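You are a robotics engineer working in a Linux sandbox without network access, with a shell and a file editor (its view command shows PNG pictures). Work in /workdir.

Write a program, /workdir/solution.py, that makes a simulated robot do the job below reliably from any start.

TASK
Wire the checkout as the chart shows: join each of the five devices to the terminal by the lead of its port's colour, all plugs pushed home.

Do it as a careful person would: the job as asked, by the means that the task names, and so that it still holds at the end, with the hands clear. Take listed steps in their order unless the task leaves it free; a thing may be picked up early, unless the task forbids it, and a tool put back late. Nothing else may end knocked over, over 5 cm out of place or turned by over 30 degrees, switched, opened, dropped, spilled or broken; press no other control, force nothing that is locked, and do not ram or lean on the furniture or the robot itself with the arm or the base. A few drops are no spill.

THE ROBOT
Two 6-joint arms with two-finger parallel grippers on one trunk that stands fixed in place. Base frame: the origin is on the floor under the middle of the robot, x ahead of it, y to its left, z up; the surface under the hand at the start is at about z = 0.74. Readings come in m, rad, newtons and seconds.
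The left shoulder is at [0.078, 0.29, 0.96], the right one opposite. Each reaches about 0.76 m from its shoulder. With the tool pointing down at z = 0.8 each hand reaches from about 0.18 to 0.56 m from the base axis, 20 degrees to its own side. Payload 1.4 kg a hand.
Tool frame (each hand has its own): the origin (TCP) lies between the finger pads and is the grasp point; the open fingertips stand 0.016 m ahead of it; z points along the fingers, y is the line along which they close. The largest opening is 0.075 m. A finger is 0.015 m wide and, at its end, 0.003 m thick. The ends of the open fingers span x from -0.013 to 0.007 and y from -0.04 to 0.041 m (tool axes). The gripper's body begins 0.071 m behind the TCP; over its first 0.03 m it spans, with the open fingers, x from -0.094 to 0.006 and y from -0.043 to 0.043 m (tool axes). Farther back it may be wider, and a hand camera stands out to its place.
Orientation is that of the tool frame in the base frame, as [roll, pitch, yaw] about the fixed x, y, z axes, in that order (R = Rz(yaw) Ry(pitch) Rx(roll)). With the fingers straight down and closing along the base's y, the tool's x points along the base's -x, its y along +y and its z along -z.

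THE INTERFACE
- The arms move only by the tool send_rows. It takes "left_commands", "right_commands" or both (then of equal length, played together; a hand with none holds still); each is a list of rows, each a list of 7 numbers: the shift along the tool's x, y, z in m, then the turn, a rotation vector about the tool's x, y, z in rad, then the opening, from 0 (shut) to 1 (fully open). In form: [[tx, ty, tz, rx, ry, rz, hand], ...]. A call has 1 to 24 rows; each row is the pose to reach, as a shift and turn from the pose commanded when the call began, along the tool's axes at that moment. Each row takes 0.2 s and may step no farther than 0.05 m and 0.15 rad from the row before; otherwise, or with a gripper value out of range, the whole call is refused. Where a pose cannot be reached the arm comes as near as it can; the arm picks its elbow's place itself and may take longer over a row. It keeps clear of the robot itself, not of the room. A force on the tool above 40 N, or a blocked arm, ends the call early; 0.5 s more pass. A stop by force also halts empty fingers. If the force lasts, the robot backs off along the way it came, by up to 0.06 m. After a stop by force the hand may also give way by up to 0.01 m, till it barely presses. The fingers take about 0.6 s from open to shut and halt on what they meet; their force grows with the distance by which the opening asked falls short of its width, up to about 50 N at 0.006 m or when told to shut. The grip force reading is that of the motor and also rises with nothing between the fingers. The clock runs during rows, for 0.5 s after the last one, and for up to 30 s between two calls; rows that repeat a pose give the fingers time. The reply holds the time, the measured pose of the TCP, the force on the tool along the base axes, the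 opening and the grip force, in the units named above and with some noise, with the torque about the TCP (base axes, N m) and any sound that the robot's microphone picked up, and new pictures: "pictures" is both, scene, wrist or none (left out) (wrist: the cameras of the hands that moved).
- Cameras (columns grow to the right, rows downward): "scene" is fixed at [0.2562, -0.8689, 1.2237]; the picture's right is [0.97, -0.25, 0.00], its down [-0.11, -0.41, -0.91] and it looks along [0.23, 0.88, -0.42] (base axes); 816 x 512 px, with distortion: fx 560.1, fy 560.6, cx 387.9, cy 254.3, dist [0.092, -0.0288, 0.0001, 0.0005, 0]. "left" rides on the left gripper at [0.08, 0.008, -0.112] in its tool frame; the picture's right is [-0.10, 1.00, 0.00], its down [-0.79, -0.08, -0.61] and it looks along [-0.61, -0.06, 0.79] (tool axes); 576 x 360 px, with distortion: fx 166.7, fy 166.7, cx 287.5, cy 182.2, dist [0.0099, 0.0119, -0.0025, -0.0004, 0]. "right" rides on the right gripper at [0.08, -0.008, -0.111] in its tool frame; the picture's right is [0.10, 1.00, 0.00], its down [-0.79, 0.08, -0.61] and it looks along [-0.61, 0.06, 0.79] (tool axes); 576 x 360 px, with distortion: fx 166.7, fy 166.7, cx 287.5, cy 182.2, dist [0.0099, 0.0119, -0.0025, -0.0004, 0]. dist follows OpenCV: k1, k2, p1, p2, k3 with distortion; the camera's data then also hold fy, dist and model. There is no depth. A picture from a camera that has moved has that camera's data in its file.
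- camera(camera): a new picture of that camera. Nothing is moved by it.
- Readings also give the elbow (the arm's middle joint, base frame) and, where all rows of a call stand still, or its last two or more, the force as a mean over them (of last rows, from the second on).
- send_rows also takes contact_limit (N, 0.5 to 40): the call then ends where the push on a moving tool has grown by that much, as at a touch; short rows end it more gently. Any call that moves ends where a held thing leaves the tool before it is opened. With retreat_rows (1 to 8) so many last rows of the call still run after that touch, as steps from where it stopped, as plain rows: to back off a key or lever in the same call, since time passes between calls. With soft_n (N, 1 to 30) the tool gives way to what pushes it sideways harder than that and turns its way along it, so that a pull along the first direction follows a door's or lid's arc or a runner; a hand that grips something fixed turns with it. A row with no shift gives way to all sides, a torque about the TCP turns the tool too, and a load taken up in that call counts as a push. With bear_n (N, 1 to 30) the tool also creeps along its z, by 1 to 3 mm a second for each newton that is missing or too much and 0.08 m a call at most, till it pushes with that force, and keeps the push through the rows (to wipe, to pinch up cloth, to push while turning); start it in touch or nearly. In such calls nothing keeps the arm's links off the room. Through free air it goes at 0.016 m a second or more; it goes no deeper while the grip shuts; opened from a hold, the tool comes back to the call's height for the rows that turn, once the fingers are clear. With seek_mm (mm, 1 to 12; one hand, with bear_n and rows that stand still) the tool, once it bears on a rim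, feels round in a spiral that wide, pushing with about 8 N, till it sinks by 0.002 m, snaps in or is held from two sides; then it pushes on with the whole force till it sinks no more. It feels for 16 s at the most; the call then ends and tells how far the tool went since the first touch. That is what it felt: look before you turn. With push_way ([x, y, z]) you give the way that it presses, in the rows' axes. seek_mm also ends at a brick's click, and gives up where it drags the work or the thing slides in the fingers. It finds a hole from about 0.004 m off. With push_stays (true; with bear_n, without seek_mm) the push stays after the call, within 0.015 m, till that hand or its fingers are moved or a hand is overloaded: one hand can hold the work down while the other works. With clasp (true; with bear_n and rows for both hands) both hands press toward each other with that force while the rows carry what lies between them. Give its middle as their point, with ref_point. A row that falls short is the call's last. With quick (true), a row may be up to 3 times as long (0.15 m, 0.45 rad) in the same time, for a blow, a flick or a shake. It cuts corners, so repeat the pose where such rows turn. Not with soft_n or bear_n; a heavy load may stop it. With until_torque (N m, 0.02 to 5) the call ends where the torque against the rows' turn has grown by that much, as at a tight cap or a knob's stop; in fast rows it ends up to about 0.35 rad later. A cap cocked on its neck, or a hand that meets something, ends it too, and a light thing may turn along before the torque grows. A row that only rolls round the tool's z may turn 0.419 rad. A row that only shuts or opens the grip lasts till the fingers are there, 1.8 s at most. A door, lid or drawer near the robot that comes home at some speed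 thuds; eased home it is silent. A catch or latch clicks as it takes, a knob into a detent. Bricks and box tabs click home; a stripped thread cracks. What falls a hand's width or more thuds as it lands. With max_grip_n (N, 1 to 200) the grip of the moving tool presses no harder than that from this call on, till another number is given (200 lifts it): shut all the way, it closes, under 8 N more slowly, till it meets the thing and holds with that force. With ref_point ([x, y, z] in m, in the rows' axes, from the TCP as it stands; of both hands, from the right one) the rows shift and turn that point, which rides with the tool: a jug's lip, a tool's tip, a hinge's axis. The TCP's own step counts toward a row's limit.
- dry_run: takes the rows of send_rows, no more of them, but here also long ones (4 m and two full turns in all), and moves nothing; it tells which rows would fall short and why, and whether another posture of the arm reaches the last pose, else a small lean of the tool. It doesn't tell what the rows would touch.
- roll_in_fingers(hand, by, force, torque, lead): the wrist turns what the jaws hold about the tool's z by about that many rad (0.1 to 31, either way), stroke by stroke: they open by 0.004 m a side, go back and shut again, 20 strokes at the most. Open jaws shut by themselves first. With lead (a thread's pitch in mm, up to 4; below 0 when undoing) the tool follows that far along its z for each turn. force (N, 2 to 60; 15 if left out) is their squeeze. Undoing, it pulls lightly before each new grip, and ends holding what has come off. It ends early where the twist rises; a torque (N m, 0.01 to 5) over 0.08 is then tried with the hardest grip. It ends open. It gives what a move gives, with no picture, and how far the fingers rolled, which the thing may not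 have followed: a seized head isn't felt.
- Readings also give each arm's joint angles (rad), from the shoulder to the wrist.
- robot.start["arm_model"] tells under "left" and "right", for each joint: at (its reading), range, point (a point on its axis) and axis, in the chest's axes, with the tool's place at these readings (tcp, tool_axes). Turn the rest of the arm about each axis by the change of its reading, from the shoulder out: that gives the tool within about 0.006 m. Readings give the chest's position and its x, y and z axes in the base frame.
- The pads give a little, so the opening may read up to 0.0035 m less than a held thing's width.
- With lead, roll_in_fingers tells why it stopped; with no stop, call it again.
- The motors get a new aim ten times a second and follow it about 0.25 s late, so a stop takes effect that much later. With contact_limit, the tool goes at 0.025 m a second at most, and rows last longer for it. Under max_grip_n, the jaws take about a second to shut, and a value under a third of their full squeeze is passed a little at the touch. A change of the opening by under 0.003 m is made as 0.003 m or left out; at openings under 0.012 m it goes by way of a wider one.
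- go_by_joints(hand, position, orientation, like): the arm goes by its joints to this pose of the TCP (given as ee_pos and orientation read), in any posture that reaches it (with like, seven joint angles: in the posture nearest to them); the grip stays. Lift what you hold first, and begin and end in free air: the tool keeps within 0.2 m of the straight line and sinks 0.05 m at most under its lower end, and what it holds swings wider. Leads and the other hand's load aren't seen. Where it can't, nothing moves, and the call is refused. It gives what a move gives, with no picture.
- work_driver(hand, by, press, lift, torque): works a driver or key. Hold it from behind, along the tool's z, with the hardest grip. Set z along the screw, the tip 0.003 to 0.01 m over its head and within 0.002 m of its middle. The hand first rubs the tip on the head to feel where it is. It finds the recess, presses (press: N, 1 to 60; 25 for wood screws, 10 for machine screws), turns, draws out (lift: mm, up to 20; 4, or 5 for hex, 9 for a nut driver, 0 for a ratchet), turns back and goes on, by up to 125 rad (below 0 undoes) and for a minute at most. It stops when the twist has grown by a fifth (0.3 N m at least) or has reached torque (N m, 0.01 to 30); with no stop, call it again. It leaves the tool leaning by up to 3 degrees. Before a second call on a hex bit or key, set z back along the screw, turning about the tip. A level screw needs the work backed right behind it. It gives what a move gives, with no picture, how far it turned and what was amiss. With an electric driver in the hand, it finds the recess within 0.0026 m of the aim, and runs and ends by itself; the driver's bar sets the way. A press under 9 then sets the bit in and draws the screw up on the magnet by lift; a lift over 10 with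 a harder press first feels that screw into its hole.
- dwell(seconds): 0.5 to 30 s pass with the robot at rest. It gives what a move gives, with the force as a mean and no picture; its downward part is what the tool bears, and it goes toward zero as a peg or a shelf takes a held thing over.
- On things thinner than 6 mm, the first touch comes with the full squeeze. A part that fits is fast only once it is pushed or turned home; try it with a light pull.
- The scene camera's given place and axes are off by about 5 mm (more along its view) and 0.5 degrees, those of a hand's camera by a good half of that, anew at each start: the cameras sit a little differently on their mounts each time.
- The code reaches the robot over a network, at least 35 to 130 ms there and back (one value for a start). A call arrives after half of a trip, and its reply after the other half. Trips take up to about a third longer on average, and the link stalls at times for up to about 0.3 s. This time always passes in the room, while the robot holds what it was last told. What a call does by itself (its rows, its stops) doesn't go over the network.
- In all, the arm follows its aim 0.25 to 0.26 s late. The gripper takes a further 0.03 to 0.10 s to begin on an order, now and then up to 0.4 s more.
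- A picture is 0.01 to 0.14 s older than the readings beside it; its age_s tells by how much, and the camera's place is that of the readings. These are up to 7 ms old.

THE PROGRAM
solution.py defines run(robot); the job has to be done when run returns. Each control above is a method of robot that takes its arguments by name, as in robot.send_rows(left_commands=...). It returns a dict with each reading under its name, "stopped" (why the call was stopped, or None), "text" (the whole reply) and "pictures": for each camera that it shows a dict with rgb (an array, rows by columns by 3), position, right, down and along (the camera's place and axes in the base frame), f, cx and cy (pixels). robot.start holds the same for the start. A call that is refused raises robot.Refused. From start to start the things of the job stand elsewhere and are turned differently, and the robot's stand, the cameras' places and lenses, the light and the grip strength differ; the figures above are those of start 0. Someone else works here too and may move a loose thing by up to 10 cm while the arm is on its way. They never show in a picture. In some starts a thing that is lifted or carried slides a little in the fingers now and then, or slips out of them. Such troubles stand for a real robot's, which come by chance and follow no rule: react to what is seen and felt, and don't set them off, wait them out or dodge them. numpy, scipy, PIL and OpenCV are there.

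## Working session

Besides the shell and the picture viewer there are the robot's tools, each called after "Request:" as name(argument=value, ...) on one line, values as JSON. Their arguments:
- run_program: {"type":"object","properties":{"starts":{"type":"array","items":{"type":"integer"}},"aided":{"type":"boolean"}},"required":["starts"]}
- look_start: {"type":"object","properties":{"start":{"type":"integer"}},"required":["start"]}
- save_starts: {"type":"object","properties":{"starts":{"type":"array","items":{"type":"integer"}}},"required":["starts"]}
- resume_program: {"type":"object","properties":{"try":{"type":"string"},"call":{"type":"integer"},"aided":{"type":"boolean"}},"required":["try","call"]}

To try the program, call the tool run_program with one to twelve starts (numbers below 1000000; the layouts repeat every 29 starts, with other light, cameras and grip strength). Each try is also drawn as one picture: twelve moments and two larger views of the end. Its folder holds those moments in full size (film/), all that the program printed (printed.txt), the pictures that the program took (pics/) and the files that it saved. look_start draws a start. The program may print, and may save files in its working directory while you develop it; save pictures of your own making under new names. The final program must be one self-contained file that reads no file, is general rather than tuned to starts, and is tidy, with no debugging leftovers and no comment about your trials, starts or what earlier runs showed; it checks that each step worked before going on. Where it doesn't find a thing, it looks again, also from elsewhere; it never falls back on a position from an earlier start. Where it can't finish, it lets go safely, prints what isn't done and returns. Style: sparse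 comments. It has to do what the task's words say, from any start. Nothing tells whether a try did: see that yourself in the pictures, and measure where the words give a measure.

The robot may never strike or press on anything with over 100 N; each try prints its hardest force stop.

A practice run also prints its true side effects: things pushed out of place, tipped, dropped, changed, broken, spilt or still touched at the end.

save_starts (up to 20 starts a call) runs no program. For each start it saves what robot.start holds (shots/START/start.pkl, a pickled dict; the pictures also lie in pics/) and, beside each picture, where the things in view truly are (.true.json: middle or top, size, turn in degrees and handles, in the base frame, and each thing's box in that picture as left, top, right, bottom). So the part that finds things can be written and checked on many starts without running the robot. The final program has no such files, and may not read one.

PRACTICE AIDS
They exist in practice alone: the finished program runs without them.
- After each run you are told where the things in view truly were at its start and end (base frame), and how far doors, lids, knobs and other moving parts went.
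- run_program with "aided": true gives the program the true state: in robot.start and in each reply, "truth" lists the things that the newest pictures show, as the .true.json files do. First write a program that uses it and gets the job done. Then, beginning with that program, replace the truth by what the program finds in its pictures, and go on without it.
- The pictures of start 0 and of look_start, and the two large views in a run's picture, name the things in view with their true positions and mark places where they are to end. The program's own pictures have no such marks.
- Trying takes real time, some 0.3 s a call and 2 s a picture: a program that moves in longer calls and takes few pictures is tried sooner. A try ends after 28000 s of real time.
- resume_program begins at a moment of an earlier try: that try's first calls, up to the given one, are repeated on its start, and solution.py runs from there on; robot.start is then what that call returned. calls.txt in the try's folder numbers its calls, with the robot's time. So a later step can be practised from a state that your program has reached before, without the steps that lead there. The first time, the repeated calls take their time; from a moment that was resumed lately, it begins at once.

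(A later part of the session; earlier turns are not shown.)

Request:
resume_program(try="runs/007_start0", call=25, aided=true)

```text
start 0: the program ran to its end; ended at 215 s after 237 calls; force stops 0; side effects: pos yellow lead a is still touched; picture: runs/011_start0/film.png
truly, at the start (base frame, m): blue lead middle [0.376, 0.122, 0.743]; blue plug middle [0.398, 0.183, 0.748], turned -76.0 degrees; blue plug middle [0.425, 0.079, 0.748], turned -75.0 degrees; red lead middle [0.451, -0.019, 0.743]; red plug middle [0.487, 0.035, 0.748], turned -91.0 degrees; red plug middle [0.486, -0.073, 0.748], turned -91.0 degrees; green lead middle [0.443, 0.257, 0.743]; green plug middle [0.478, 0.31, 0.748], turned -90.0 degrees; green plug middle [0.477, 0.202, 0.748], turned -90.0 degrees; yellow lead middle [0.455, -0.379, 0.743]; yellow plug middle [0.469, -0.317, 0.748], turned -70.0 degrees; yellow plug middle [0.506, -0.418, 0.748], turned -70.0 degrees; white lead middle [0.396, -0.177, 0.743]; white plug middle [0.443, -0.132, 0.748], turned -102.0 degrees; white plug middle [0.421, -0.238, 0.748], turned -102.0 degrees
truly, at the end (base frame, m): blue lead middle [0.376, 0.122, 0.743]; blue plug middle [0.398, 0.183, 0.748], turned -76.0 degrees; blue plug middle [0.425, 0.079, 0.748], turned -75.0 degrees; red lead middle [0.451, -0.019, 0.743]; red plug middle [0.487, 0.035, 0.748], turned -91.0 degrees; red plug middle [0.486, -0.073, 0.748], turned -91.0 degrees; green lead middle [0.443, 0.257, 0.743]; green plug middle [0.478, 0.31, 0.748], turned -90.0 degrees; green plug middle [0.477, 0.202, 0.748], turned -90.0 degrees; yellow lead middle [0.444, -0.279, 0.749]; yellow plug middle [0.488, -0.224, 0.764], turned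 -90.0 degrees; yellow plug middle [0.462, -0.339, 0.748], turned -106.0 degrees; white lead middle [0.396, -0.177, 0.743]; white plug middle [0.443, -0.132, 0.748], turned -102.0 degrees; white plug middle [0.421, -0.238, 0.748], turned -102.0 degrees; orange t-shirt middle [0.461, -0.558, 0.766], its own corners (two of the hem, then the upper outer ends) [[0.468, -0.54, 0.741], [0.41, -0.574, 0.741], [0.374, -0.596, 0.745], [0.534, -0.492, 0.741]], the middle of its top edge [0.346, -0.558, 0.741], 24% lying open
y 1 0 n 2: (-0.0 0.7 3.4|2)(1.7 -0.2 4.6|7)(2.6 0.7 5.4|2)(3.2 0.4 5.3|6)(3.4 0.7 3.6|10)(4.3 1.0 0.0|19)[([0.5, -0.225, 0.774], 1.0, 89)] []
try -1 0 n 4: (-2.5 -0.3 0.6|-1)(-0.9 -0.5 1.8|3)(2.5 0.5 4.6|4)(2.8 0.2 5.5|7)(3.2 0.1 4.4|6)(3.8 -0.1 2.5|10)(6.4 -0.2 0.7|14)[([0.502, -0.225, 0.774], 1.0, 89)] []
try 2 0 n 3: (-3.8 1.5 -0.0|1)(-1.6 2.0 1.6|1)(0.8 2.6 3.3|3)(2.6 2.9 4.9|4)(2.8 2.2 4.6|4)(3.8 0.8 3.2|10)(6.0 0.4 0.9|14)[([0.502, -0.225, 0.775], 0.0, 89)] []
try -2 0 n 5: (-3.2 -1.9 0.3|1)(-1.4 -1.5 1.8|5)(1.6 -1.9 3.7|4)(3.0 -2.2 4.6|2)(3.3 -2.3 3.7|8)(3.8 -2.3 3.1|7)(4.4 -2.4 0.8|14)[([0.5, -0.227, 0.775], 1.0, 89)] []
try 3 0 n 2: (-0.9 4.3 2.8|-2)(-0.0 3.7 3.5|5)(2.2 3.8 5.0|6)(2.6 2.7 3.0|8)(3.2 3.2 1.8|13)(3.8 2.5 2.1|13)(4.3 2.2 2.1|11)[([0.5, -0.223, 0.776], 1.0, 89)] []
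try -3 0 n 3: (-3.7 -3.3 -0.3|0)(-2.8 -3.5 -0.2|0)(0.6 -3.1 2.7|4)(3.1 -3.2 4.7|5)(3.4 -3.2 4.6|10)(3.9 -3.4 3.8|11)(4.4 -3.1 3.7|9)[([0.5, -0.228, 0.777], 0.0, 89)] []
try 0 1 n 2: (-3.0 0.1 1.8|2)(1.0 0.7 4.9|6)(2.7 0.4 6.2|6)(3.2 -0.2 6.4|9)(3.8 -0.6 4.6|6)(4.1 0.4 4.8|7)[([0.5, -0.226, 0.778], 0.0, 88)] []
try 0 -1 n 9: (-2.9 -0.5 -1.3|7)(-2.0 0.4 -2.4|3)(0.1 -0.5 -1.2|2)(2.7 1.3 0.5|0)(4.3 0.2 0.6|3)(5.3 -0.1 0.7|13)(5.8 -0.0 1.2|10)[([0.502, -0.225, 0.775], 0.0, 89)] []
try 0 2 n 3: (-4.3 0.0 1.3|-0)(-2.8 -0.4 2.5|2)(0.4 0.6 4.7|2)(2.5 -0.3 6.2|6)(3.1 0.7 6.8|8)(3.5 0.1 6.0|7)(3.9 -0.9 5.4|12)[([0.5, -0.226, 0.779], 0.0, 89)] []
try 0 -2 n 9: (-2.9 0.4 -2.3|3)(-2.8 -0.7 -3.4|6)(-1.0 0.6 -3.6|4)(0.2 0.2 -2.2|4)(2.7 -0.4 -0.1|2)(4.2 -0.2 0.6|3)(5.4 0.1 0.7|10)(6.4 -0.0 0.8|7)[([0.502, -0.225, 0.774], 0.0, 89)] []
try 0 3 n 6: (-3.3 0.3 3.3|2)(0.4 0.8 6.7|3)(2.7 0.4 8.3|3)(3.4 -0.3 8.3|8)(3.7 -0.2 6.3|11)(4.2 -0.2 5.9|14)[([0.5, -0.225, 0.778], 0.0, 89)] []
try 0 -3 n 6: (-3.9 0.5 -4.2|4)(-1.0 0.4 -3.2|4)(-0.9 -0.4 -2.8|5)(3.7 0.0 0.2|7)(4.1 -0.0 0.1|10)(5.9 0.3 1.9|13)(6.7 0.2 1.7|16)[([0.502, -0.225, 0.774], 0.0, 89)] []
try 0 4 n 4: (-2.6 0.3 4.9|2)(1.5 0.2 7.6|7)(3.0 0.4 9.6|6)(3.4 0.4 9.6|10)(4.0 -0.0 7.8|12)(4.5 0.1 7.3|8)[([0.5, -0.225, 0.779], 0.0, 89)] []
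try 0 -4 n 9: (0.4 -0.5 -0.8|4)(2.5 -0.2 1.0|8)(4.8 0.2 1.5|11)(6.0 -0.0 1.6|14)(7.9 -0.2 1.5|17)[([0.504, -0.225, 0.774], 0.0, 90)] []
try 0 -5 n 9: (0.2 0.3 -2.9|2)(2.8 0.9 -0.5|6)(3.6 -0.2 0.2|8)(6.2 0.2 1.9|8)(6.5 -0.2 1.9|14)[([0.502, -0.225, 0.774], 0.0, 90)] []
try 4 0 n 6: (-2.1 3.2 -0.1|1)(0.7 3.9 2.0|3)(3.1 4.0 4.0|5)(3.3 4.0 4.6|10)(3.8 3.8 4.6|12)(4.6 3.5 3.7|12)[([0.5, -0.222, 0.775], 0.0, 90)] []
```

```bash
cd /workdir; head -8 $(ls -d runs/* | tail -1)/printed.txt
```

```text
try 0 0 n 4: (-1.7 -0.2 -0.1|-4)(-3.0 -0.4 -1.0|0)(-2.9 -0.4 -1.1|1)(-0.4 0.3 0.6|2)(2.2 0.3 2.8|4)(2.6 0.2 3.0|6)(3.2 0.3 3.3|10)(3.7 0.4 3.2|12)(4.1 0.1 3.4|9)[([0.5, -0.225, 0.777], 1.0, 90)] []
try 1 0 n 2: (-0.0 0.7 3.4|2)(1.7 -0.2 4.6|7)(2.6 0.7 5.4|2)(3.2 0.4 5.3|6)(3.4 0.7 3.6|10)(4.3 1.0 0.0|19)[([0.5, -0.225, 0.774], 1.0, 89)] []
try -1 0 n 4: (-2.5 -0.3 0.6|-1)(-0.9 -0.5 1.8|3)(2.5 0.5 4.6|4)(2.8 0.2 5.5|7)(3.2 0.1 4.4|6)(3.8 -0.1 2.5|10)(6.4 -0.2 0.7|14)[([0.502, -0.225, 0.774], 1.0, 89)] []
try 2 0 n 3: (-3.8 1.5 -0.0|1)(-1.6 2.0 1.6|1)(0.8 2.6 3.3|3)(2.6 2.9 4.9|4)(2.8 2.2 4.6|4)(3.8 0.8 3.2|10)(6.0 0.4 0.9|14)[([0.502, -0.225, 0.775], 0.0, 89)] []
try -2 0 n 5: (-3.2 -1.9 0.3|1)(-1.4 -1.5 1.8|5)(1.6 -1.9 3.7|4)(3.0 -2.2 4.6|2)(3.3 -2.3 3.7|8)(3.8 -2.3 3.1|7)(4.4 -2.4 0.8|14)[([0.5, -0.227, 0.775], 1.0, 89)] []
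try 3 0 n 2: (-0.9 4.3 2.8|-2)(-0.0 3.7 3.5|5)(2.2 3.8 5.0|6)(2.6 2.7 3.0|8)(3.2 3.2 1.8|13)(3.8 2.5 2.1|13)(4.3 2.2 2.1|11)[([0.5, -0.223, 0.776], 1.0, 89)] []
try -3 0 n 3: (-3.7 -3.3 -0.3|0)(-2.8 -3.5 -0.2|0)(0.6 -3.1 2.7|4)(3.1 -3.2 4.7|5)(3.4 -3.2 4.6|10)(3.9 -3.4 3.8|11)(4.4 -3.1 3.7|9)[([0.5, -0.228, 0.777], 0.0, 89)] []
try 0 1 n 2: (-3.0 0.1 1.8|2)(1.0 0.7 4.9|6)(2.7 0.4 6.2|6)(3.2 -0.2 6.4|9)(3.8 -0.6 4.6|6)(4.1 0.4 4.8|7)[([0.5, -0.226, 0.778], 0.0, 88)] []
```

```bash
cd /workdir; ls; ls dev runs; cat dev/base.py
```

```text
dev
pics
runs
shots
solution.py
start0
tmp
dev:
ba0.py
ba1.py
base.py
plot.py
sheet.py
t1.py
t2.py
t3.py
t4.py
t5.py
vis0.py

runs:
002_start1
004_start0
005_start0
005_start4
006_start0
007_start0
008_start0
008_start5
009_start0
010_start0
011_start0
import numpy as np, cv2, pickle, time
from scipy.spatial.transform import Rotation as Rot
np.set_printoptions(precision=4,suppress=True,linewidth=170)
def rv(w): return Rot.from_rotvec(w).as_matrix()
def rotm(rpy): return Rot.from_euler('xyz', rpy).as_matrix()
def toolR(yaw, tilt):
    return rv([0,0,yaw]) @ rv([0,-tilt,0]) @ np.diag([-1., 1., -1.])
def logm(R): return Rot.from_matrix(R).as_rotvec()
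LOG = []
JI=[0,1,3,4,5,6]
class Arm:
    def __init__(s, robot, name, off=np.zeros(6)):
        s.robot, s.name = robot, name; s.m=robot.start['arm_model'][name]; s.off=np.array(off)
        s.take(robot.start); s.grip = s.r[name+'_opening']/.075
        s.grip=min(s.grip,1); s.Cp,s.CR=s.pr,s.Rr; s.qc=s.q.copy()
    def fk(s,q):
        m=s.m; R=np.eye(3); t=np.array([0,0,.96]); ax=[]; pt=[]
        for i,j in enumerate(JI):
            a=np.array(m['axis'][j]); a/=np.linalg.norm(a); p=np.array(m['point'][j])
            ax.append(R@a); pt.append(R@p+t)
            Rj=rv(a*(q[i]-m['at'][j])); t=t+R@(p-Rj@p); R=R@Rj
        tcp=R@np.array(m['tcp'])+t; ax=np.array(ax)
        return tcp,R@Rot.from_matrix(np.array(m['tool_axes']).T).as_matrix(),np.vstack([np.cross(ax,tcp-np.array(pt)).T,ax.T])
    def ik(s,p,R,q):
        q=q.copy()
        for i in range(30):
            a,B,J=s.fk(q); e=np.r_[p-a,logm(R@B.T)]
            d=np.linalg.solve(J.T@J+1e-5*np.eye(6),J.T@e); q+=d/max(1,abs(d).max()/.3)
            if abs(e).max()<1e-6: break
        return q
    def take(s, r):
        s.r = r
        s.pr = np.array(r[s.name + '_ee_pos']); s.Rr = rotm(r[s.name + '_orientation'])
        s.q=s.ik(s.pr,s.Rr,np.array(r[s.name+'_joint angles'])[JI])
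        s.p,s.R,_=s.fk(s.q+s.off)
        LOG.append(r)
    def send(s, rows, **k):
        r = s.robot.send_rows(**{s.name + '_commands': [list(map(float, x)) for x in rows]}, **k)
        s.take(r)
        x=np.array(rows[-1],float); s.Cp=s.Cp+s.CR@x[:3]; s.CR=s.CR@rv(x[3:6]); s.qc=s.ik(s.Cp,s.CR,s.qc); r['qc']=s.qc; r['q']=s.q; r['arm']=s.name
        if r['stopped']: print('stopped', r['stopped'])
        return r
    def move(s, p, R, grip=None, step=0.04, hold=1, **k):
        if grip is not None: s.grip = grip
        p,R,_=s.fk(s.ik(np.array(p),R,s.q+s.off)-s.off)
        d = s.Rr.T @ (p - s.pr); w = logm(s.Rr.T @ R)
        n = int(max(1, np.ceil(np.linalg.norm(d) / step), np.ceil(np.linalg.norm(w) / 0.13)))
        rows = [[*(d * i / n), *(w * i / n), s.grip] for i in range(1, n + 1)]
        rows += [rows[-1]] * hold
        return s.send(rows, **k)
    def joints(s,qs,**k):
        rows=[]
        for q in qs:
            p,R,_=s.fk(q); rows.append([*(s.CR.T@(p-s.Cp)),*logm(s.CR.T@R),s.grip])
        return s.send(rows,**k)
    def settle(s,p,R,n=6,tol=0.001,**k):
        for i in range(n):
            s.move(p,R,**k)
            e=s.p-p; print('  err',e*1000,np.degrees(logm(s.R@R.T)))
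            if np.linalg.norm(e)<tol: break
    def shot(s,which='both'): return s.send([[0]*6+[s.grip]],pictures=which)
    def show(s, tag=''):
        print(tag, s.name, s.p, Rot.from_matrix(s.R).as_euler('xyz'), s.r[s.name + '_force'], s.r[s.name + '_opening'], s.r[s.name+'_gripper_force'])
        for t in s.r.get('truth',[]):
            if 'plug' in t['name'] and np.linalg.norm(t['centre']-s.p)<0.04: print('     ',t)
def dump():
    pickle.dump(LOG, open('log.pkl', 'wb'))
OFF0={'right':[0.0169,0.0106,-0.0018,0.038,0.0684,-0.0455],'left':[0.0058,0.0063,0.0137,-0.002,-0.0206,-0.084]}
KP=np.array([80,80,80,10,10,10.])
def truth(r,name,near):
    ts=[t for t in r.get('truth',[]) if t['name']==name]
    return [(t['centre'],t['yaw']+90,t['tilt']) for t in ts if np.linalg.norm(np.array(t['centre'])-near)<0.05]
def extra(r):
    return [l for l in r['text'].split('\n') if not any(l.startswith(k) for k in ('t:','left','right','chest'))]
```

```bash
cd /workdir; cat dev/vis0.py; cat dev/t2.py; cat dev/t3.py
```

```text
import pickle, numpy as np, cv2
from scipy.optimize import least_squares
from scipy.spatial.transform import Rotation as Rot
from scipy import ndimage as ndi
np.set_printoptions(precision=4,suppress=True,linewidth=170)
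def rv(w): return Rot.from_rotvec(w).as_matrix()
def rotm(rpy): return Rot.from_euler('xyz', rpy).as_matrix()
def lens(p,x):
    z=np.maximum(x[...,2],1e-3); a=x[...,0]/z; b=x[...,1]/z; r2=a*a+b*b
    k1,k2,p1,p2,k3=p['dist']; g=1+k1*r2+k2*r2*r2
    return np.stack([p['f']*(a*g+2*p1*a*b+p2*(r2+2*a*a))+p['cx'],p['fy']*(b*g+p1*(r2+2*b*b)+2*p2*a*b)+p['cy']],-1)
def proj(p,X,R,c): return lens(p,(X-c)@R)
def campose(p): return np.array([p['right'],p['down'],p['along']]).T,np.array(p['position'])
def views(f):
    L=pickle.load(open(f,'rb')); out=[]
    for r in L[2:]:
        for k,p in r.get('pictures',{}).items():
            if k!='scene': out.append((k,p,r))
    return L[0],out
def sample(p,R,c,X):
    u=proj(p,X,R,c).astype(np.float32)
    return cv2.remap(p['rgb'],u[...,0],u[...,1],cv2.INTER_CUBIC)
COL='brrbygwgyw'
def blobs(p):
    im=p['rgb'].astype(float); s=im.sum(2)+30
    R,G,B=[im[...,j]/s for j in range(3)]
    ms={'r':R-np.maximum(G,B)>0.2,'g':G-np.maximum(R,B)>0.11,'b':B-np.maximum(R,G)>0.11,'y':(np.minimum(R,G)-B>0.2)&(G>0.7*R)}
    out=[]
    for c,m in ms.items():
        f=ndi.binary_fill_holes(m); lab,n=ndi.label(f)
        for j,sl in enumerate(ndi.find_objects(lab)):
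            mm=lab[sl]==j+1; a=mm.sum()
            if a>25 and a<3000:
                cy,cx=ndi.center_of_mass(mm); cy+=sl[0].start; cx+=sl[1].start
                if im[int(cy+.5),int(cx+.5)].max()<0.75*np.median(im[sl][mm].max(1)): out.append((c,cx,cy,a))
    return out
HOLE={'b':(.0062,.0046),'y':(.0065,.0027),'g':(.0065,.0027),'r':(.003,.003),'w':(.0021,.0021)}
from scipy.special import erf
def plate(p,R,c,P,u,col,reach=0.006,st=0.0005):
    up=np.array([0,0,1.]); n=int(round(reach/st)); a,b=34,28
    gy,gz=np.meshgrid(np.arange(-a-n,a+n+1)*st,np.arange(-b-n,b+n+1)*st)
    X=P+gy[...,None]*u+gz[...,None]*up
    if ((X-c)@R)[...,2].min()<0.02: return None
    uv=proj(p,X,R,c); h,w=p['rgb'].shape[:2]; q=uv[n:-n,n:-n]
    if q.min()<1 or q[...,0].max()>w-2 or q[...,1].max()>h-2: return None
    im=cv2.remap(p['rgb'].astype(np.float32),uv[...,0].astype(np.float32),uv[...,1].astype(np.float32),cv2.INTER_LINEAR,borderMode=cv2.BORDER_REPLICATE)
    if col!='w': im=im-0.8*im.mean(2,keepdims=True)
    J=np.array([uv[b+n,a+n+1]-uv[b+n,a+n],uv[b+n+1,a+n]-uv[b+n,a+n]]).T/st
    sy,sz=np.linalg.norm(np.linalg.inv(J),axis=1)*0.9*2**.5
    y,z=gy[n:-n,n:-n],gz[n:-n,n:-n]
    box=lambda wy,wz:(erf((y+wy)/sy)-erf((y-wy)/sy))*(erf((z+wz)/sz)-erf((z-wz)/sz))/4
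    A=np.stack([y*0+1,box(.014,.012),box(*HOLE[col])],-1).reshape(-1,3)
    Q,T=np.linalg.qr(A); Q=Q.reshape(*y.shape,3).astype(np.float32)
    cor=np.array([[cv2.matchTemplate(im[...,k].copy(),Q[...,j].copy(),cv2.TM_CCORR) for k in range(3)] for j in range(3)])
    tot=cv2.matchTemplate((im*im).sum(2),np.ones(y.shape,np.float32),cv2.TM_CCORR)-(cor[0]**2).sum(0)
    ex=(cor[1:]**2).sum((0,1))
    s=ex/(tot+1e-6); i,j=np.unravel_index(s.argmax(),s.shape)
    if not(0<i<2*n and 0<j<2*n): return None
    par=lambda l,m,r:0.5*(l-r)/(l-2*m+r)
    dz=(i-n+par(*s[i-1:i+2,j]))*st; dy=(j-n+par(*s[i,j-1:j+2]))*st
    co=np.linalg.solve(T,cor[:,:,i,j])
    return proj(p,P+dy*u+dz*up,R,c),s[i,j],np.cumsum(co,0),np.linalg.norm(J,axis=0)/1000
from vis0 import *
import sys
f=sys.argv[1]
st,V=views(f+'/log.pkl')
Y=np.array([.2417,.1386,.067,.0303,-.006,-.0433,-.0795,-.1536,-.2343,-.3142]); Y=(Y+.006)*.988-.006
P=np.c_[np.full(10,.527),Y,np.full(10,.77)]
OUT=[]; E={}
for k,p,r in V:
    R0,c0=campose(p); B=blobs(p); best=None
    for tr in range(60):
        if k in E and tr==0: e=E[k]
        else: e=np.r_[np.random.randn(3)*.05,np.random.randn(3)*.005]
        R=rv(e[:3])@R0; c=c0+e[3:]; ok=True
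        for gate in (25,8,3):
            u=proj(p,P,R,c); m=[]
            for b in B:
                d=[np.hypot(*(u[i]-b[1:3])) if COL[i]==b[0] else 1e9 for i in range(10)]
                if min(d)<gate: m.append((np.argmin(d),b[1:3]))
            if len(m)<3: ok=False; break
            I=[a for a,b in m]; U=np.array([b for a,b in m])
            s=least_squares(lambda x:np.r_[(proj(p,P[I],rv(x[:3])@R0,c0+x[3:])-U).ravel()/0.4,x[:3]/.05,x[3:]/.008],e,loss='soft_l1'); e=s.x
            R=rv(e[:3])@R0; c=c0+e[3:]
        if ok and len(m)>=min(4,len(B)): best=e; break
    if best is None: print('none',len(B)); continue
    E[k]=e
    ms={i:plate(p,R,c,P[i],np.array([0,1.,0]),COL[i]) for i in range(10)}
    ms={i:m for i,m in ms.items() if m is not None}
    print(k,np.round(e,3),' '.join(f'{i}:{m[1]:.2f}' for i,m in ms.items()))
    OUT.append((k,{a:b for a,b in p.items() if a!='rgb'},{a:b for a,b in r.items() if a!='pictures'},ms,e))
pickle.dump((st['arm_model'],OUT),open(f+'/meas.pkl','wb'))
from vis0 import *
import sys
am,M=pickle.load(open(sys.argv[1]+'/meas.pkl','rb'))
JI=[0,1,3,4,5,6]
def chain(m,q):
    R=np.eye(3); t=np.zeros(3); ax=[]; pt=[]
    for j in JI:
        a=np.array(m['axis'][j]); a/=np.linalg.norm(a); p=np.array(m['point'][j])
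        ax.append(R@a); pt.append(R@p+t)
        Rj=rv(a*(q[j]-m['at'][j])); t=t+R@(p-Rj@p); R=R@Rj
    return np.array(ax),np.array(pt)+[0,0,.96],R@np.array(m['tcp'])+t+[0,0,.96],R@np.array(m['tool_axes']).T
D=[]
for k,p,r,ms,e in M:
    ax,pt,tcp,Rt=chain(am[k],r[k+'_joint angles'])
    ms={i:m for i,m in ms.items() if m[1]>(0.85 if i!=6 else 0.75) and m[3].min()>0.4}
    # gravity torque with rough masses
    com=[(pt[1]+pt[2])/2,(pt[2]+pt[3])/2,pt[4],tcp-Rt[:,2]*0.11]; mass=[1.4,1.0,0.8,0.9]; link=[1,2,3,5]
    tau=np.array([sum(np.cross(c-pt[j],[0,0,-9.81*w])@ax[j] for c,w,l in zip(com,mass,link) if l>=j) for j in range(6)])
    F=np.array(r[k+'_force']); T=np.array(r[k+'_wrist_torque'])
    fr=np.array([(np.cross(tcp-pt[j],F)+T)@ax[j] for j in range(6)])
    D.append(dict(k=k,p=p,r=r,ms=ms,ax=ax,pt=pt,tau=tau,fr=fr,q=np.array(r[k+'_joint angles'])[JI],err=tcp-r[k+'_ee_pos']))
print('fk err',np.abs([d['err'] for d in D]).max(0)); print('tau',np.mean([d['tau'] for d in D],0),np.std([d['tau'] for d in D],0)); print('fr',np.std([d['fr'] for d in D],0))
def fit(feats,name):
    nf=len(feats); na=6+6*nf
    def cam(d,x):
        a=x[14:][(d['k']=='left')*na:][:na]
        dq=sum(a[6+6*i:12+6*i]*f(d) for i,(f,sg) in enumerate(feats))
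        R,c=campose(d['p']); c=c+R@a[3:6]; R=R@rv(a[:3])
        for j in range(5,-1,-1):
            Q=rv(d['ax'][j]*dq[j]); R=Q@R; c=Q@(c-d['pt'][j])+d['pt'][j]
        return R,c
    def ports(x): return np.c_[x[10]+x[11]*x[:10],x[:10],np.full(10,.77)]
    sig=np.r_[[.005]*3,[.003]*3,np.concatenate([np.ones(6)*sg for f,sg in feats])]
    def res(x,raw=False):
        P=ports(x); o=[]
        for d in D:
            if d['ms']: o.append((proj(d['p'],P[list(d['ms'])],*cam(d,x))-np.array([m[0] for m in d['ms'].values()])).ravel())
        if raw: return o
        return np.r_[np.concatenate(o)/0.3,x[14:]/np.r_[sig,sig],x[12:14]]
    x=np.zeros(14+2*na); x[:10]=[.239,.137,.066,.03,-.006,-.042,-.078,-.152,-.232,-.31]; x[10]=.527
    s=least_squares(res,x,x_scale=0.01,loss='soft_l1',f_scale=2); x=s.x
    o=np.concatenate(res(x,True))
    print(name,'cost',s.cost,'rms px',o.std(),'mad',np.median(abs(o))*1.48); print(x[:12],np.diff(x[:10])); print(x[14:].reshape(-1,6))
    return x,cam,res
one=(lambda d:np.ones(6),0.05)
fit([one],'offsets')
fit([one,(lambda d:d['tau'],0.01)],'offsets+flex')
fit([one,(lambda d:d['tau'],0.01),(lambda d:np.tanh(d['fr']/[.5,.5,.5,.05,.05,.05]),0.01)],'offsets+flex+play')
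fit([one,(lambda d:d['tau'],0.01),(lambda d:np.tanh(d['tau']/.05)*[0,0,0,0,1,1],0.01),(lambda d:d['q']-[.4,.5,1.8,.3,1.7,.3],0.02)],'offsets+flex+gravplay+gain')
```

```bash
cd /workdir; cat solution.py | sed -n '/^def run/,$p'; cat dev/t4.py; cat dev/sheet.py; cat dev/plot.py; ls shots/0 shots/0/pics; cat shots/0/pics/*scene*.true.json | head -c 3000
```

```text
def run(robot):
    R = Arm(robot, 'right',OFF0['right']); R.grip=0
    tip=np.array([-0.0247,0,0.0263]); tilt=0.5876
    port=np.array([0.5155,-0.2337,0.7735]); Rt=toolR(0,tilt)
    def err(): return R.p+R.R@tip-port
    def step(d,F=0,g=0.8):
        p,B,J=R.fk(R.q+R.off); w=logm(Rt@R.R.T)*g; r=B@tip
        q=R.qc+np.linalg.solve(J,np.r_[d-np.cross(w,r),w])+J.T@np.r_[F,0,0,np.cross(r,[F,0,0])]/KP
        n=int(abs(q-R.qc).max()/0.08)+1
        return R.joints([R.qc+(q-R.qc)*(i+1)/n for i in range(n)])
    for oy,oz in [(0,0),(1,0),(-1,0),(2,0),(-2,0),(3,0),(-3,0),(0,1),(0,-1),(0,2),(0,-2),(0,3),(0,-3),(0,4),(0,-4),(0,-5),(4,0)]:
        t=np.array([-3.5,oy,oz])*1e-3
        for i in range(10):
            e=t-err()
            if i and abs(e[1:]).max()<0.0005 and abs(e[0])<0.0015: break
            step(e*(0.7 if i else 1))
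        print('try',oy,oz,'n',i,end=': ')
        F=0; last=-1
        for i in range(12):
            e=err(); lat=(t-e)*[0,1,1]*0.6
            if e[0]<0 and e[0]-last>0.0003 or e[0]<-0.002: r=step(lat+[0.0015,0,0])
            else: F+=1.5; r=step(lat,1.5)
            last=e[0]
            print('(%.1f %.1f %.1f|%.0f)'%(*(err()*1000),-r['right_force'][0]),end='')
            if F>=6: break
        print(truth(r,'yellow plug',R.p),extra(r))
        step(np.zeros(3),-F); step(np.array([-0.012,0,0]))
    dump()
import sys
src=open('dev/t3.py').read().split("one=(lambda")[0]; exec(src)
one=(lambda d:np.ones(6),0.05)
x,cam,res=fit([one,(lambda d:d['tau'],0.002),(lambda d:np.tanh(d['fr']/[.5,.5,.5,.05,.05,.05]),0.01)],'m')
st,V=views(sys.argv[1]+'/log.pkl')
rgb={r['t']:p['rgb'] for k,p,r in V}
CV=[]
for d in D:
    d['p']['rgb']=rgb[d['r']['t']]; CV.append((d['k'],d['p'],*cam(d,x),d['r']))
pickle.dump((st['truth'],CV),open(sys.argv[1]+'/cams.pkl','wb'))
rows=[]
for t in st['truth']:
    if 'plug' not in t['name']: continue
    C=np.array(t['centre']); a=np.radians(t['yaw']+90); e1=np.array([np.cos(a),np.sin(a),0]); e2=np.array([-np.sin(a),np.cos(a),0])
    sc=[]
    for k,p,R,c,r in CV:
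        u=proj(p,C,R,c); v=(C-c)/np.linalg.norm(C-c)
        sc.append(-v[2]/np.linalg.norm(C-c) if 20<u[0]<556 and 20<u[1]<170 and (v@R)[2]>0.2 else 0)
    row=[]
    for i in np.argsort(sc)[::-1][:3]:
        k,p,R,c,r=CV[i]
        s,w=np.meshgrid(np.arange(-.05,.05,.0002),np.arange(.015,-.015,-.0002))
        im=cv2.convertScaleAbs(sample(p,R,c,C+s[...,None]*e1+w[...,None]*e2)[...,::-1],alpha=1.4)
        for m in range(0,500,50): cv2.line(im,(m,0),(m,8+8*(m==250)),(0,255,255))
        cv2.putText(im,str(np.round([(c-C)@e1,(c-C)@e2,(c-C)[2]],3)),(2,145),0,0.4,(255,255,255))
        cv2.circle(im,(250,75),2,(255,0,255),-1)
        row.append(im)
    rows.append(np.hstack(row))
cv2.imwrite('tmp/a.png',np.vstack(rows))
import sys, cv2, numpy as np
# sheet.py out cols scale [crop x0,y0,x1,y1] files...
out, cols, sc = sys.argv[1], int(sys.argv[2]), float(sys.argv[3])
fs = sys.argv[4:]; crop = None
if fs[0].count(',') == 3: crop = list(map(int, fs[0].split(','))); fs = fs[1:]
ims = []
for f in fs:
    im = cv2.imread(f)
    if crop: im = im[crop[1]:crop[3], crop[0]:crop[2]]
    im = cv2.resize(im, None, fx=sc, fy=sc, interpolation=cv2.INTER_CUBIC if sc > 1 else cv2.INTER_AREA)
    if ims and im.shape != ims[0].shape: im = cv2.resize(im, ims[0].shape[1::-1])
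    cv2.putText(im, f.split('/')[-1][:-4], (4, 14), 0, 0.5, (0, 255, 255), 1); ims.append(im)
while len(ims) % cols: ims.append(ims[0] * 0)
cv2.imwrite(out, np.vstack([np.hstack(ims[i:i + cols]) for i in range(0, len(ims), cols)]))
import numpy as np, cv2
def panel(series,title='',w=520,h=260,xy=False):
    im=np.full((h,w,3),255,np.uint8)
    S=[(np.asarray(s[0],float),np.asarray(s[1],float)) if xy else (np.arange(len(s)),np.asarray(s,float)) for s in series]
    X=np.concatenate([s[0] for s in S]); Y=np.concatenate([s[1] for s in S])
    x0,x1,y0,y1=X.min(),X.max()+1e-9,Y.min(),Y.max()+1e-9
    P=lambda x,y:np.c_[50+(x-x0)/(x1-x0)*(w-60),h-20-(y-y0)/(y1-y0)*(h-40)].astype(np.int32)
    for t in np.linspace(y0,y1,5):
        p=P(np.array([x0,x1]),np.array([t,t])); cv2.polylines(im,[p],False,(220,220,220)); cv2.putText(im,f'{t:.3g}',(0,int(p[0,1])+4),0,0.38,(0,0,0))
    cv2.putText(im,f'{title}  x:{x0:.3g}..{x1:.3g}',(55,13),0,0.42,(0,0,0))
    for (x,y),c in zip(S,[(200,0,0),(0,0,220),(0,150,0),(150,0,150),(0,150,200),(0,0,0)]*5):
        p=P(x,y); cv2.polylines(im,[p],False,c,1,cv2.LINE_AA)
        for q in p: cv2.circle(im,tuple(q),2,c,-1)
    return im
def grid(ps,cols,f='tmp/a.png'):
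    while len(ps)%cols: ps.append(ps[0]*0)
    cv2.imwrite(f,np.vstack([np.hstack(ps[i:i+cols]) for i in range(0,len(ps),cols)]))
shots/0:
pics
start.pkl

shots/0/pics:
000_left.json
000_left.png
000_left.true.json
000_right.json
000_right.png
000_right.true.json
000_scene.json
000_scene.png
000_scene.true.json
{"time_s": 0.0, "things": [{"name": "blue lead", "centre": [0.376, 0.122, 0.743], "corners": [[0.358, 0.066, 0.744], [0.4, 0.072, 0.748], [0.373, 0.177, 0.748], [0.333, 0.162, 0.744]], "top_z": 0.748, "box": [297, 249, 350, 277]}, {"name": "blue plug", "centre": [0.398, 0.183, 0.748], "size": [0.018, 0.016, 0.054], "yaw": -76.0, "tilt": 90, "foot_top_z": [0.74, 0.756], "box": [317, 241, 342, 253]}, {"name": "blue plug", "centre": [0.425, 0.079, 0.748], "size": [0.018, 0.016, 0.054], "yaw": -75.0, "tilt": 90, "foot_top_z": [0.74, 0.756], "box": [339, 261, 365, 274]}, {"name": "red lead", "centre": [0.451, -0.019, 0.743], "corners": [[0.419, -0.068, 0.744], [0.461, -0.073, 0.748], [0.463, 0.035, 0.748], [0.42, 0.031, 0.744]], "top_z": 0.748, "box": [352, 274, 406, 308]}, {"name": "red plug", "centre": [0.487, 0.035, 0.748], "size": [0.018, 0.016, 0.05], "yaw": -91.0, "tilt": 90, "foot_top_z": [0.74, 0.756], "box": [375, 267, 402, 279]}, {"name": "red plug", "centre": [0.486, -0.073, 0.748], "size": [0.018, 0.016, 0.05], "yaw": -91.0, "tilt": 90, "foot_top_z": [0.74, 0.756], "box": [389, 295, 418, 308]}, {"name": "green lead", "centre": [0.443, 0.257, 0.743], "corners": [[0.412, 0.208, 0.744], [0.453, 0.202, 0.748], [0.454, 0.31, 0.748], [0.412, 0.306, 0.744]], "top_z": 0.748, "box": [324, 221, 370, 244]}, {"name": "green plug", "centre": [0.478, 0.31, 0.748], "size": [0.018, 0.016, 0.05], "yaw": -90.0, "tilt": 90, "foot_top_z": [0.74, 0.756], "box": [344, 216, 366,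 226]}, {"name": "green plug", "centre": [0.477, 0.202, 0.748], "size": [0.018, 0.016, 0.05], "yaw": -90.0, "tilt": 90, "foot_top_z": [0.74, 0.756], "box": [353, 234, 377, 245]}, {"name": "yellow lead", "centre": [0.455, -0.379, 0.743], "corners": [[0.442, -0.436, 0.744], [0.483, -0.427, 0.748], [0.495, -0.349, 0.742], [0.409, -0.344, 0.744]], "top_z": 0.748, "box": [403, 398, 487, 470]}, {"name": "yellow plug", "centre": [0.469, -0.317, 0.748], "size": [0.018, 0.016, 0.05], "yaw": -70.0, "tilt": 90, "foot_top_z": [0.74, 0.756], "box": [425, 381, 459, 404]}, {"name": "yellow plug", "centre": [0.506, -0.418, 0.748], "size": [0.018, 0.016, 0.05], "yaw": -70.0, "tilt": 90, "foot_top_z": [0.74, 0.756], "box": [483, 429, 520, 456]}, {"name": "white lead", "centre": [0.396, -0.177, 0.743], "corners": [[0.395, -0.233, 0.748], [0.45, -0.176, 0.742], [0.375, -0.123, 0.744], [0.356, -0.219, 0.744]], "top_z": 0.748, "box": [339, 321, 404, 367]}, {"name": "white plug", "centre": [0.443, -0.132, 0.748], "size": [0.018, 0.016, 0.055], "yaw": -102.0, "tilt": 90, "foot_top_z": [0.74, 0.756], "box": [371, 316, 406, 329]}, {"name": "white plug", "centre": [0.421, -0.238, 0.748], "size": [0.018, 0.016, 0.055], "yaw": -102.0, "tilt": 90, "foot_top_z": [0.74, 0.756], "box": [373, 355, 411, 371]}]}
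```

View /workdir/start0/pics/000_scene.png

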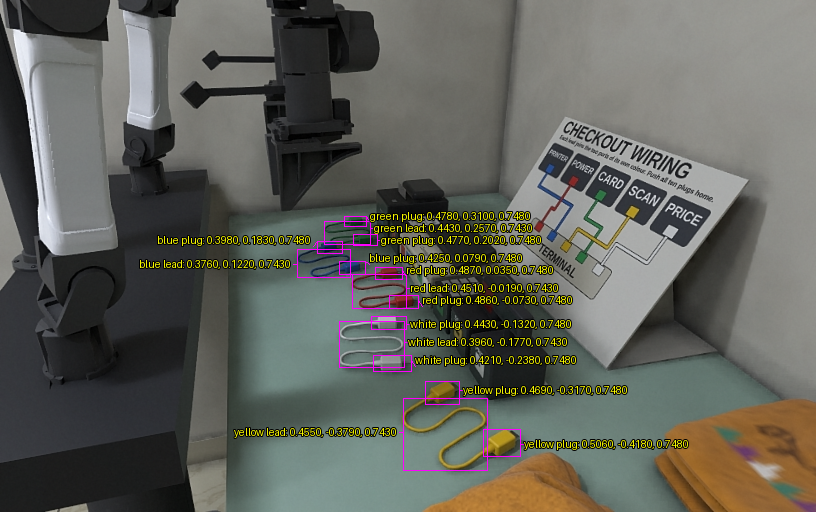

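```bash
cd /workdir; ls runs/005_start0/pics | head -20; ls runs/007_start0/pics runs/006_start0/pics; cat runs/007_start0/calls.txt | head -40; python3 - <<'E'
import pickle
s=pickle.load(open('shots/0/start.pkl','rb'))
print(s.keys()); print(s['arm_model']['right']); print({k:v for k,v in s['pictures']['right'].items() if k!='rgb'})
E
```

```text
000_left.json
000_left.png
000_right.json
000_right.png
000_scene.json
000_scene.png
005_right.json
005_right.png
007_right.json
007_right.png
008_right.json
008_right.png
009_right.json
009_right.png
011_right.json
011_right.png
012_right.json
012_right.png
013_right.json
013_right.png
runs/006_start0/pics:
000_left.json
000_left.png
000_right.json
000_right.png
000_scene.json
000_scene.png
006_right.json
006_right.png
006_scene.json
006_scene.png
010_right.json
010_right.png
010_scene.json
010_scene.png
011_right.json
011_right.png
011_scene.json
011_scene.png

runs/007_start0/pics:
012_right.json
012_right.png
012_scene.json
012_scene.png
013_right.json
013_right.png
013_scene.json
013_scene.png
014_right.json
014_right.png
014_scene.json
014_scene.png
023_right.json
023_right.png
023_scene.json
023_scene.png
028_right.json
028_right.png
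028_scene.json
028_scene.png
029_right.json
029_right.png
029_scene.json
029_scene.png
1 2.2 s send_rows
2 3.1 s send_rows
3 4.1 s send_rows
4 5.1 s send_rows
5 5.9 s send_rows
6 6.8 s send_rows
7 7.8 s send_rows
8 8.8 s send_rows
9 9.6 s send_rows
10 10.6 s send_rows
11 12.0 s send_rows
12 13.2 s send_rows
13 14.6 s send_rows
14 15.6 s send_rows
15 16.5 s send_rows
16 17.5 s send_rows
17 18.5 s send_rows
18 19.4 s send_rows
19 20.4 s send_rows
20 21.2 s send_rows
21 22.2 s send_rows
22 23.1 s send_rows
23 24.1 s send_rows
24 25.1 s send_rows
25 25.9 s send_rows
26 46.3 s send_rows
dict_keys(['stopped', 'text', 't', 'left_ee_pos', 'left_orientation', 'left_force', 'left_wrist_torque', 'left_opening', 'left_gripper_force', 'left_joint angles', 'left_elbow', 'right_ee_pos', 'right_orientation', 'right_force', 'right_wrist_torque', 'right_opening', 'right_gripper_force', 'right_joint angles', 'right_elbow', 'chest position', 'chest axes', 'pictures', 'arm_model'])
{'at': [0.44331, 0.1028, 0.0, 1.65248, 1.3823, 1.56032, 0.44209], 'range': [[-2.58309, 3.01942], [-1.53589, 2.05949], [0.0, 0.0], [0.03491, 3.05433], [-1.53589, 1.53589], [0.03491, 3.10669], [-2.05949, 2.05949]], 'point': [[0.06, -0.3, -0.0409], [0.0781, -0.2914, 0.0], [0.0781, -0.2914, 0.0], [0.1025, -0.2798, 0.2626], [0.33, -0.1718, 0.2766], [0.366, -0.1547, 0.2028], [0.3303, -0.1713, 0.1673]], 'axis': [[0.0, 0.0, 1.0], [-0.4289, 0.9033, 0.0], [0.0, 0.0, 0.0], [-0.4289, 0.9033, 0.0], [-0.4289, 0.9033, 0.0], [-0.9033, -0.4289, -0.0039], [-0.0009, 0.0111, -0.9999]], 'slides': [False, False, False, False, False, False, False], 'tcp': [0.2862, -0.1699, 0.0364], 'tool_axes': [[-1.0, -0.0013, 0.0009], [-0.0013, 0.9999, 0.0111], [-0.0009, 0.0111, -0.9999]]}
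{'position': array([ 0.2061, -0.1792,  1.1081]), 'right': array([-0.0977,  0.9952,  0.0123]), 'down': array([0.7874, 0.0697, 0.6124]), 'along': array([ 0.6086,  0.0695, -0.7904]), 'f': 166.7, 'cx': 287.5, 'cy': 182.2, 'fy': 166.7, 'dist': array([ 0.0099,  0.0119, -0.0025, -0.0004,  0.    ]), 'model': 'radial', 'age_s': 0.036}
```

```bash
cd /workdir; python3 dev/sheet.py tmp/a.png 2 1.5 runs/007_start0/pics/012_right.png runs/007_start0/pics/014_right.png runs/007_start0/pics/023_right.png runs/007_start0/pics/028_right.png; python3 dev/sheet.py tmp/b.png 3 1 $(ls runs/005_start4/pics/*_right.png | head -30 | awk 'NR%2==0')
```

```text
(no output)
```

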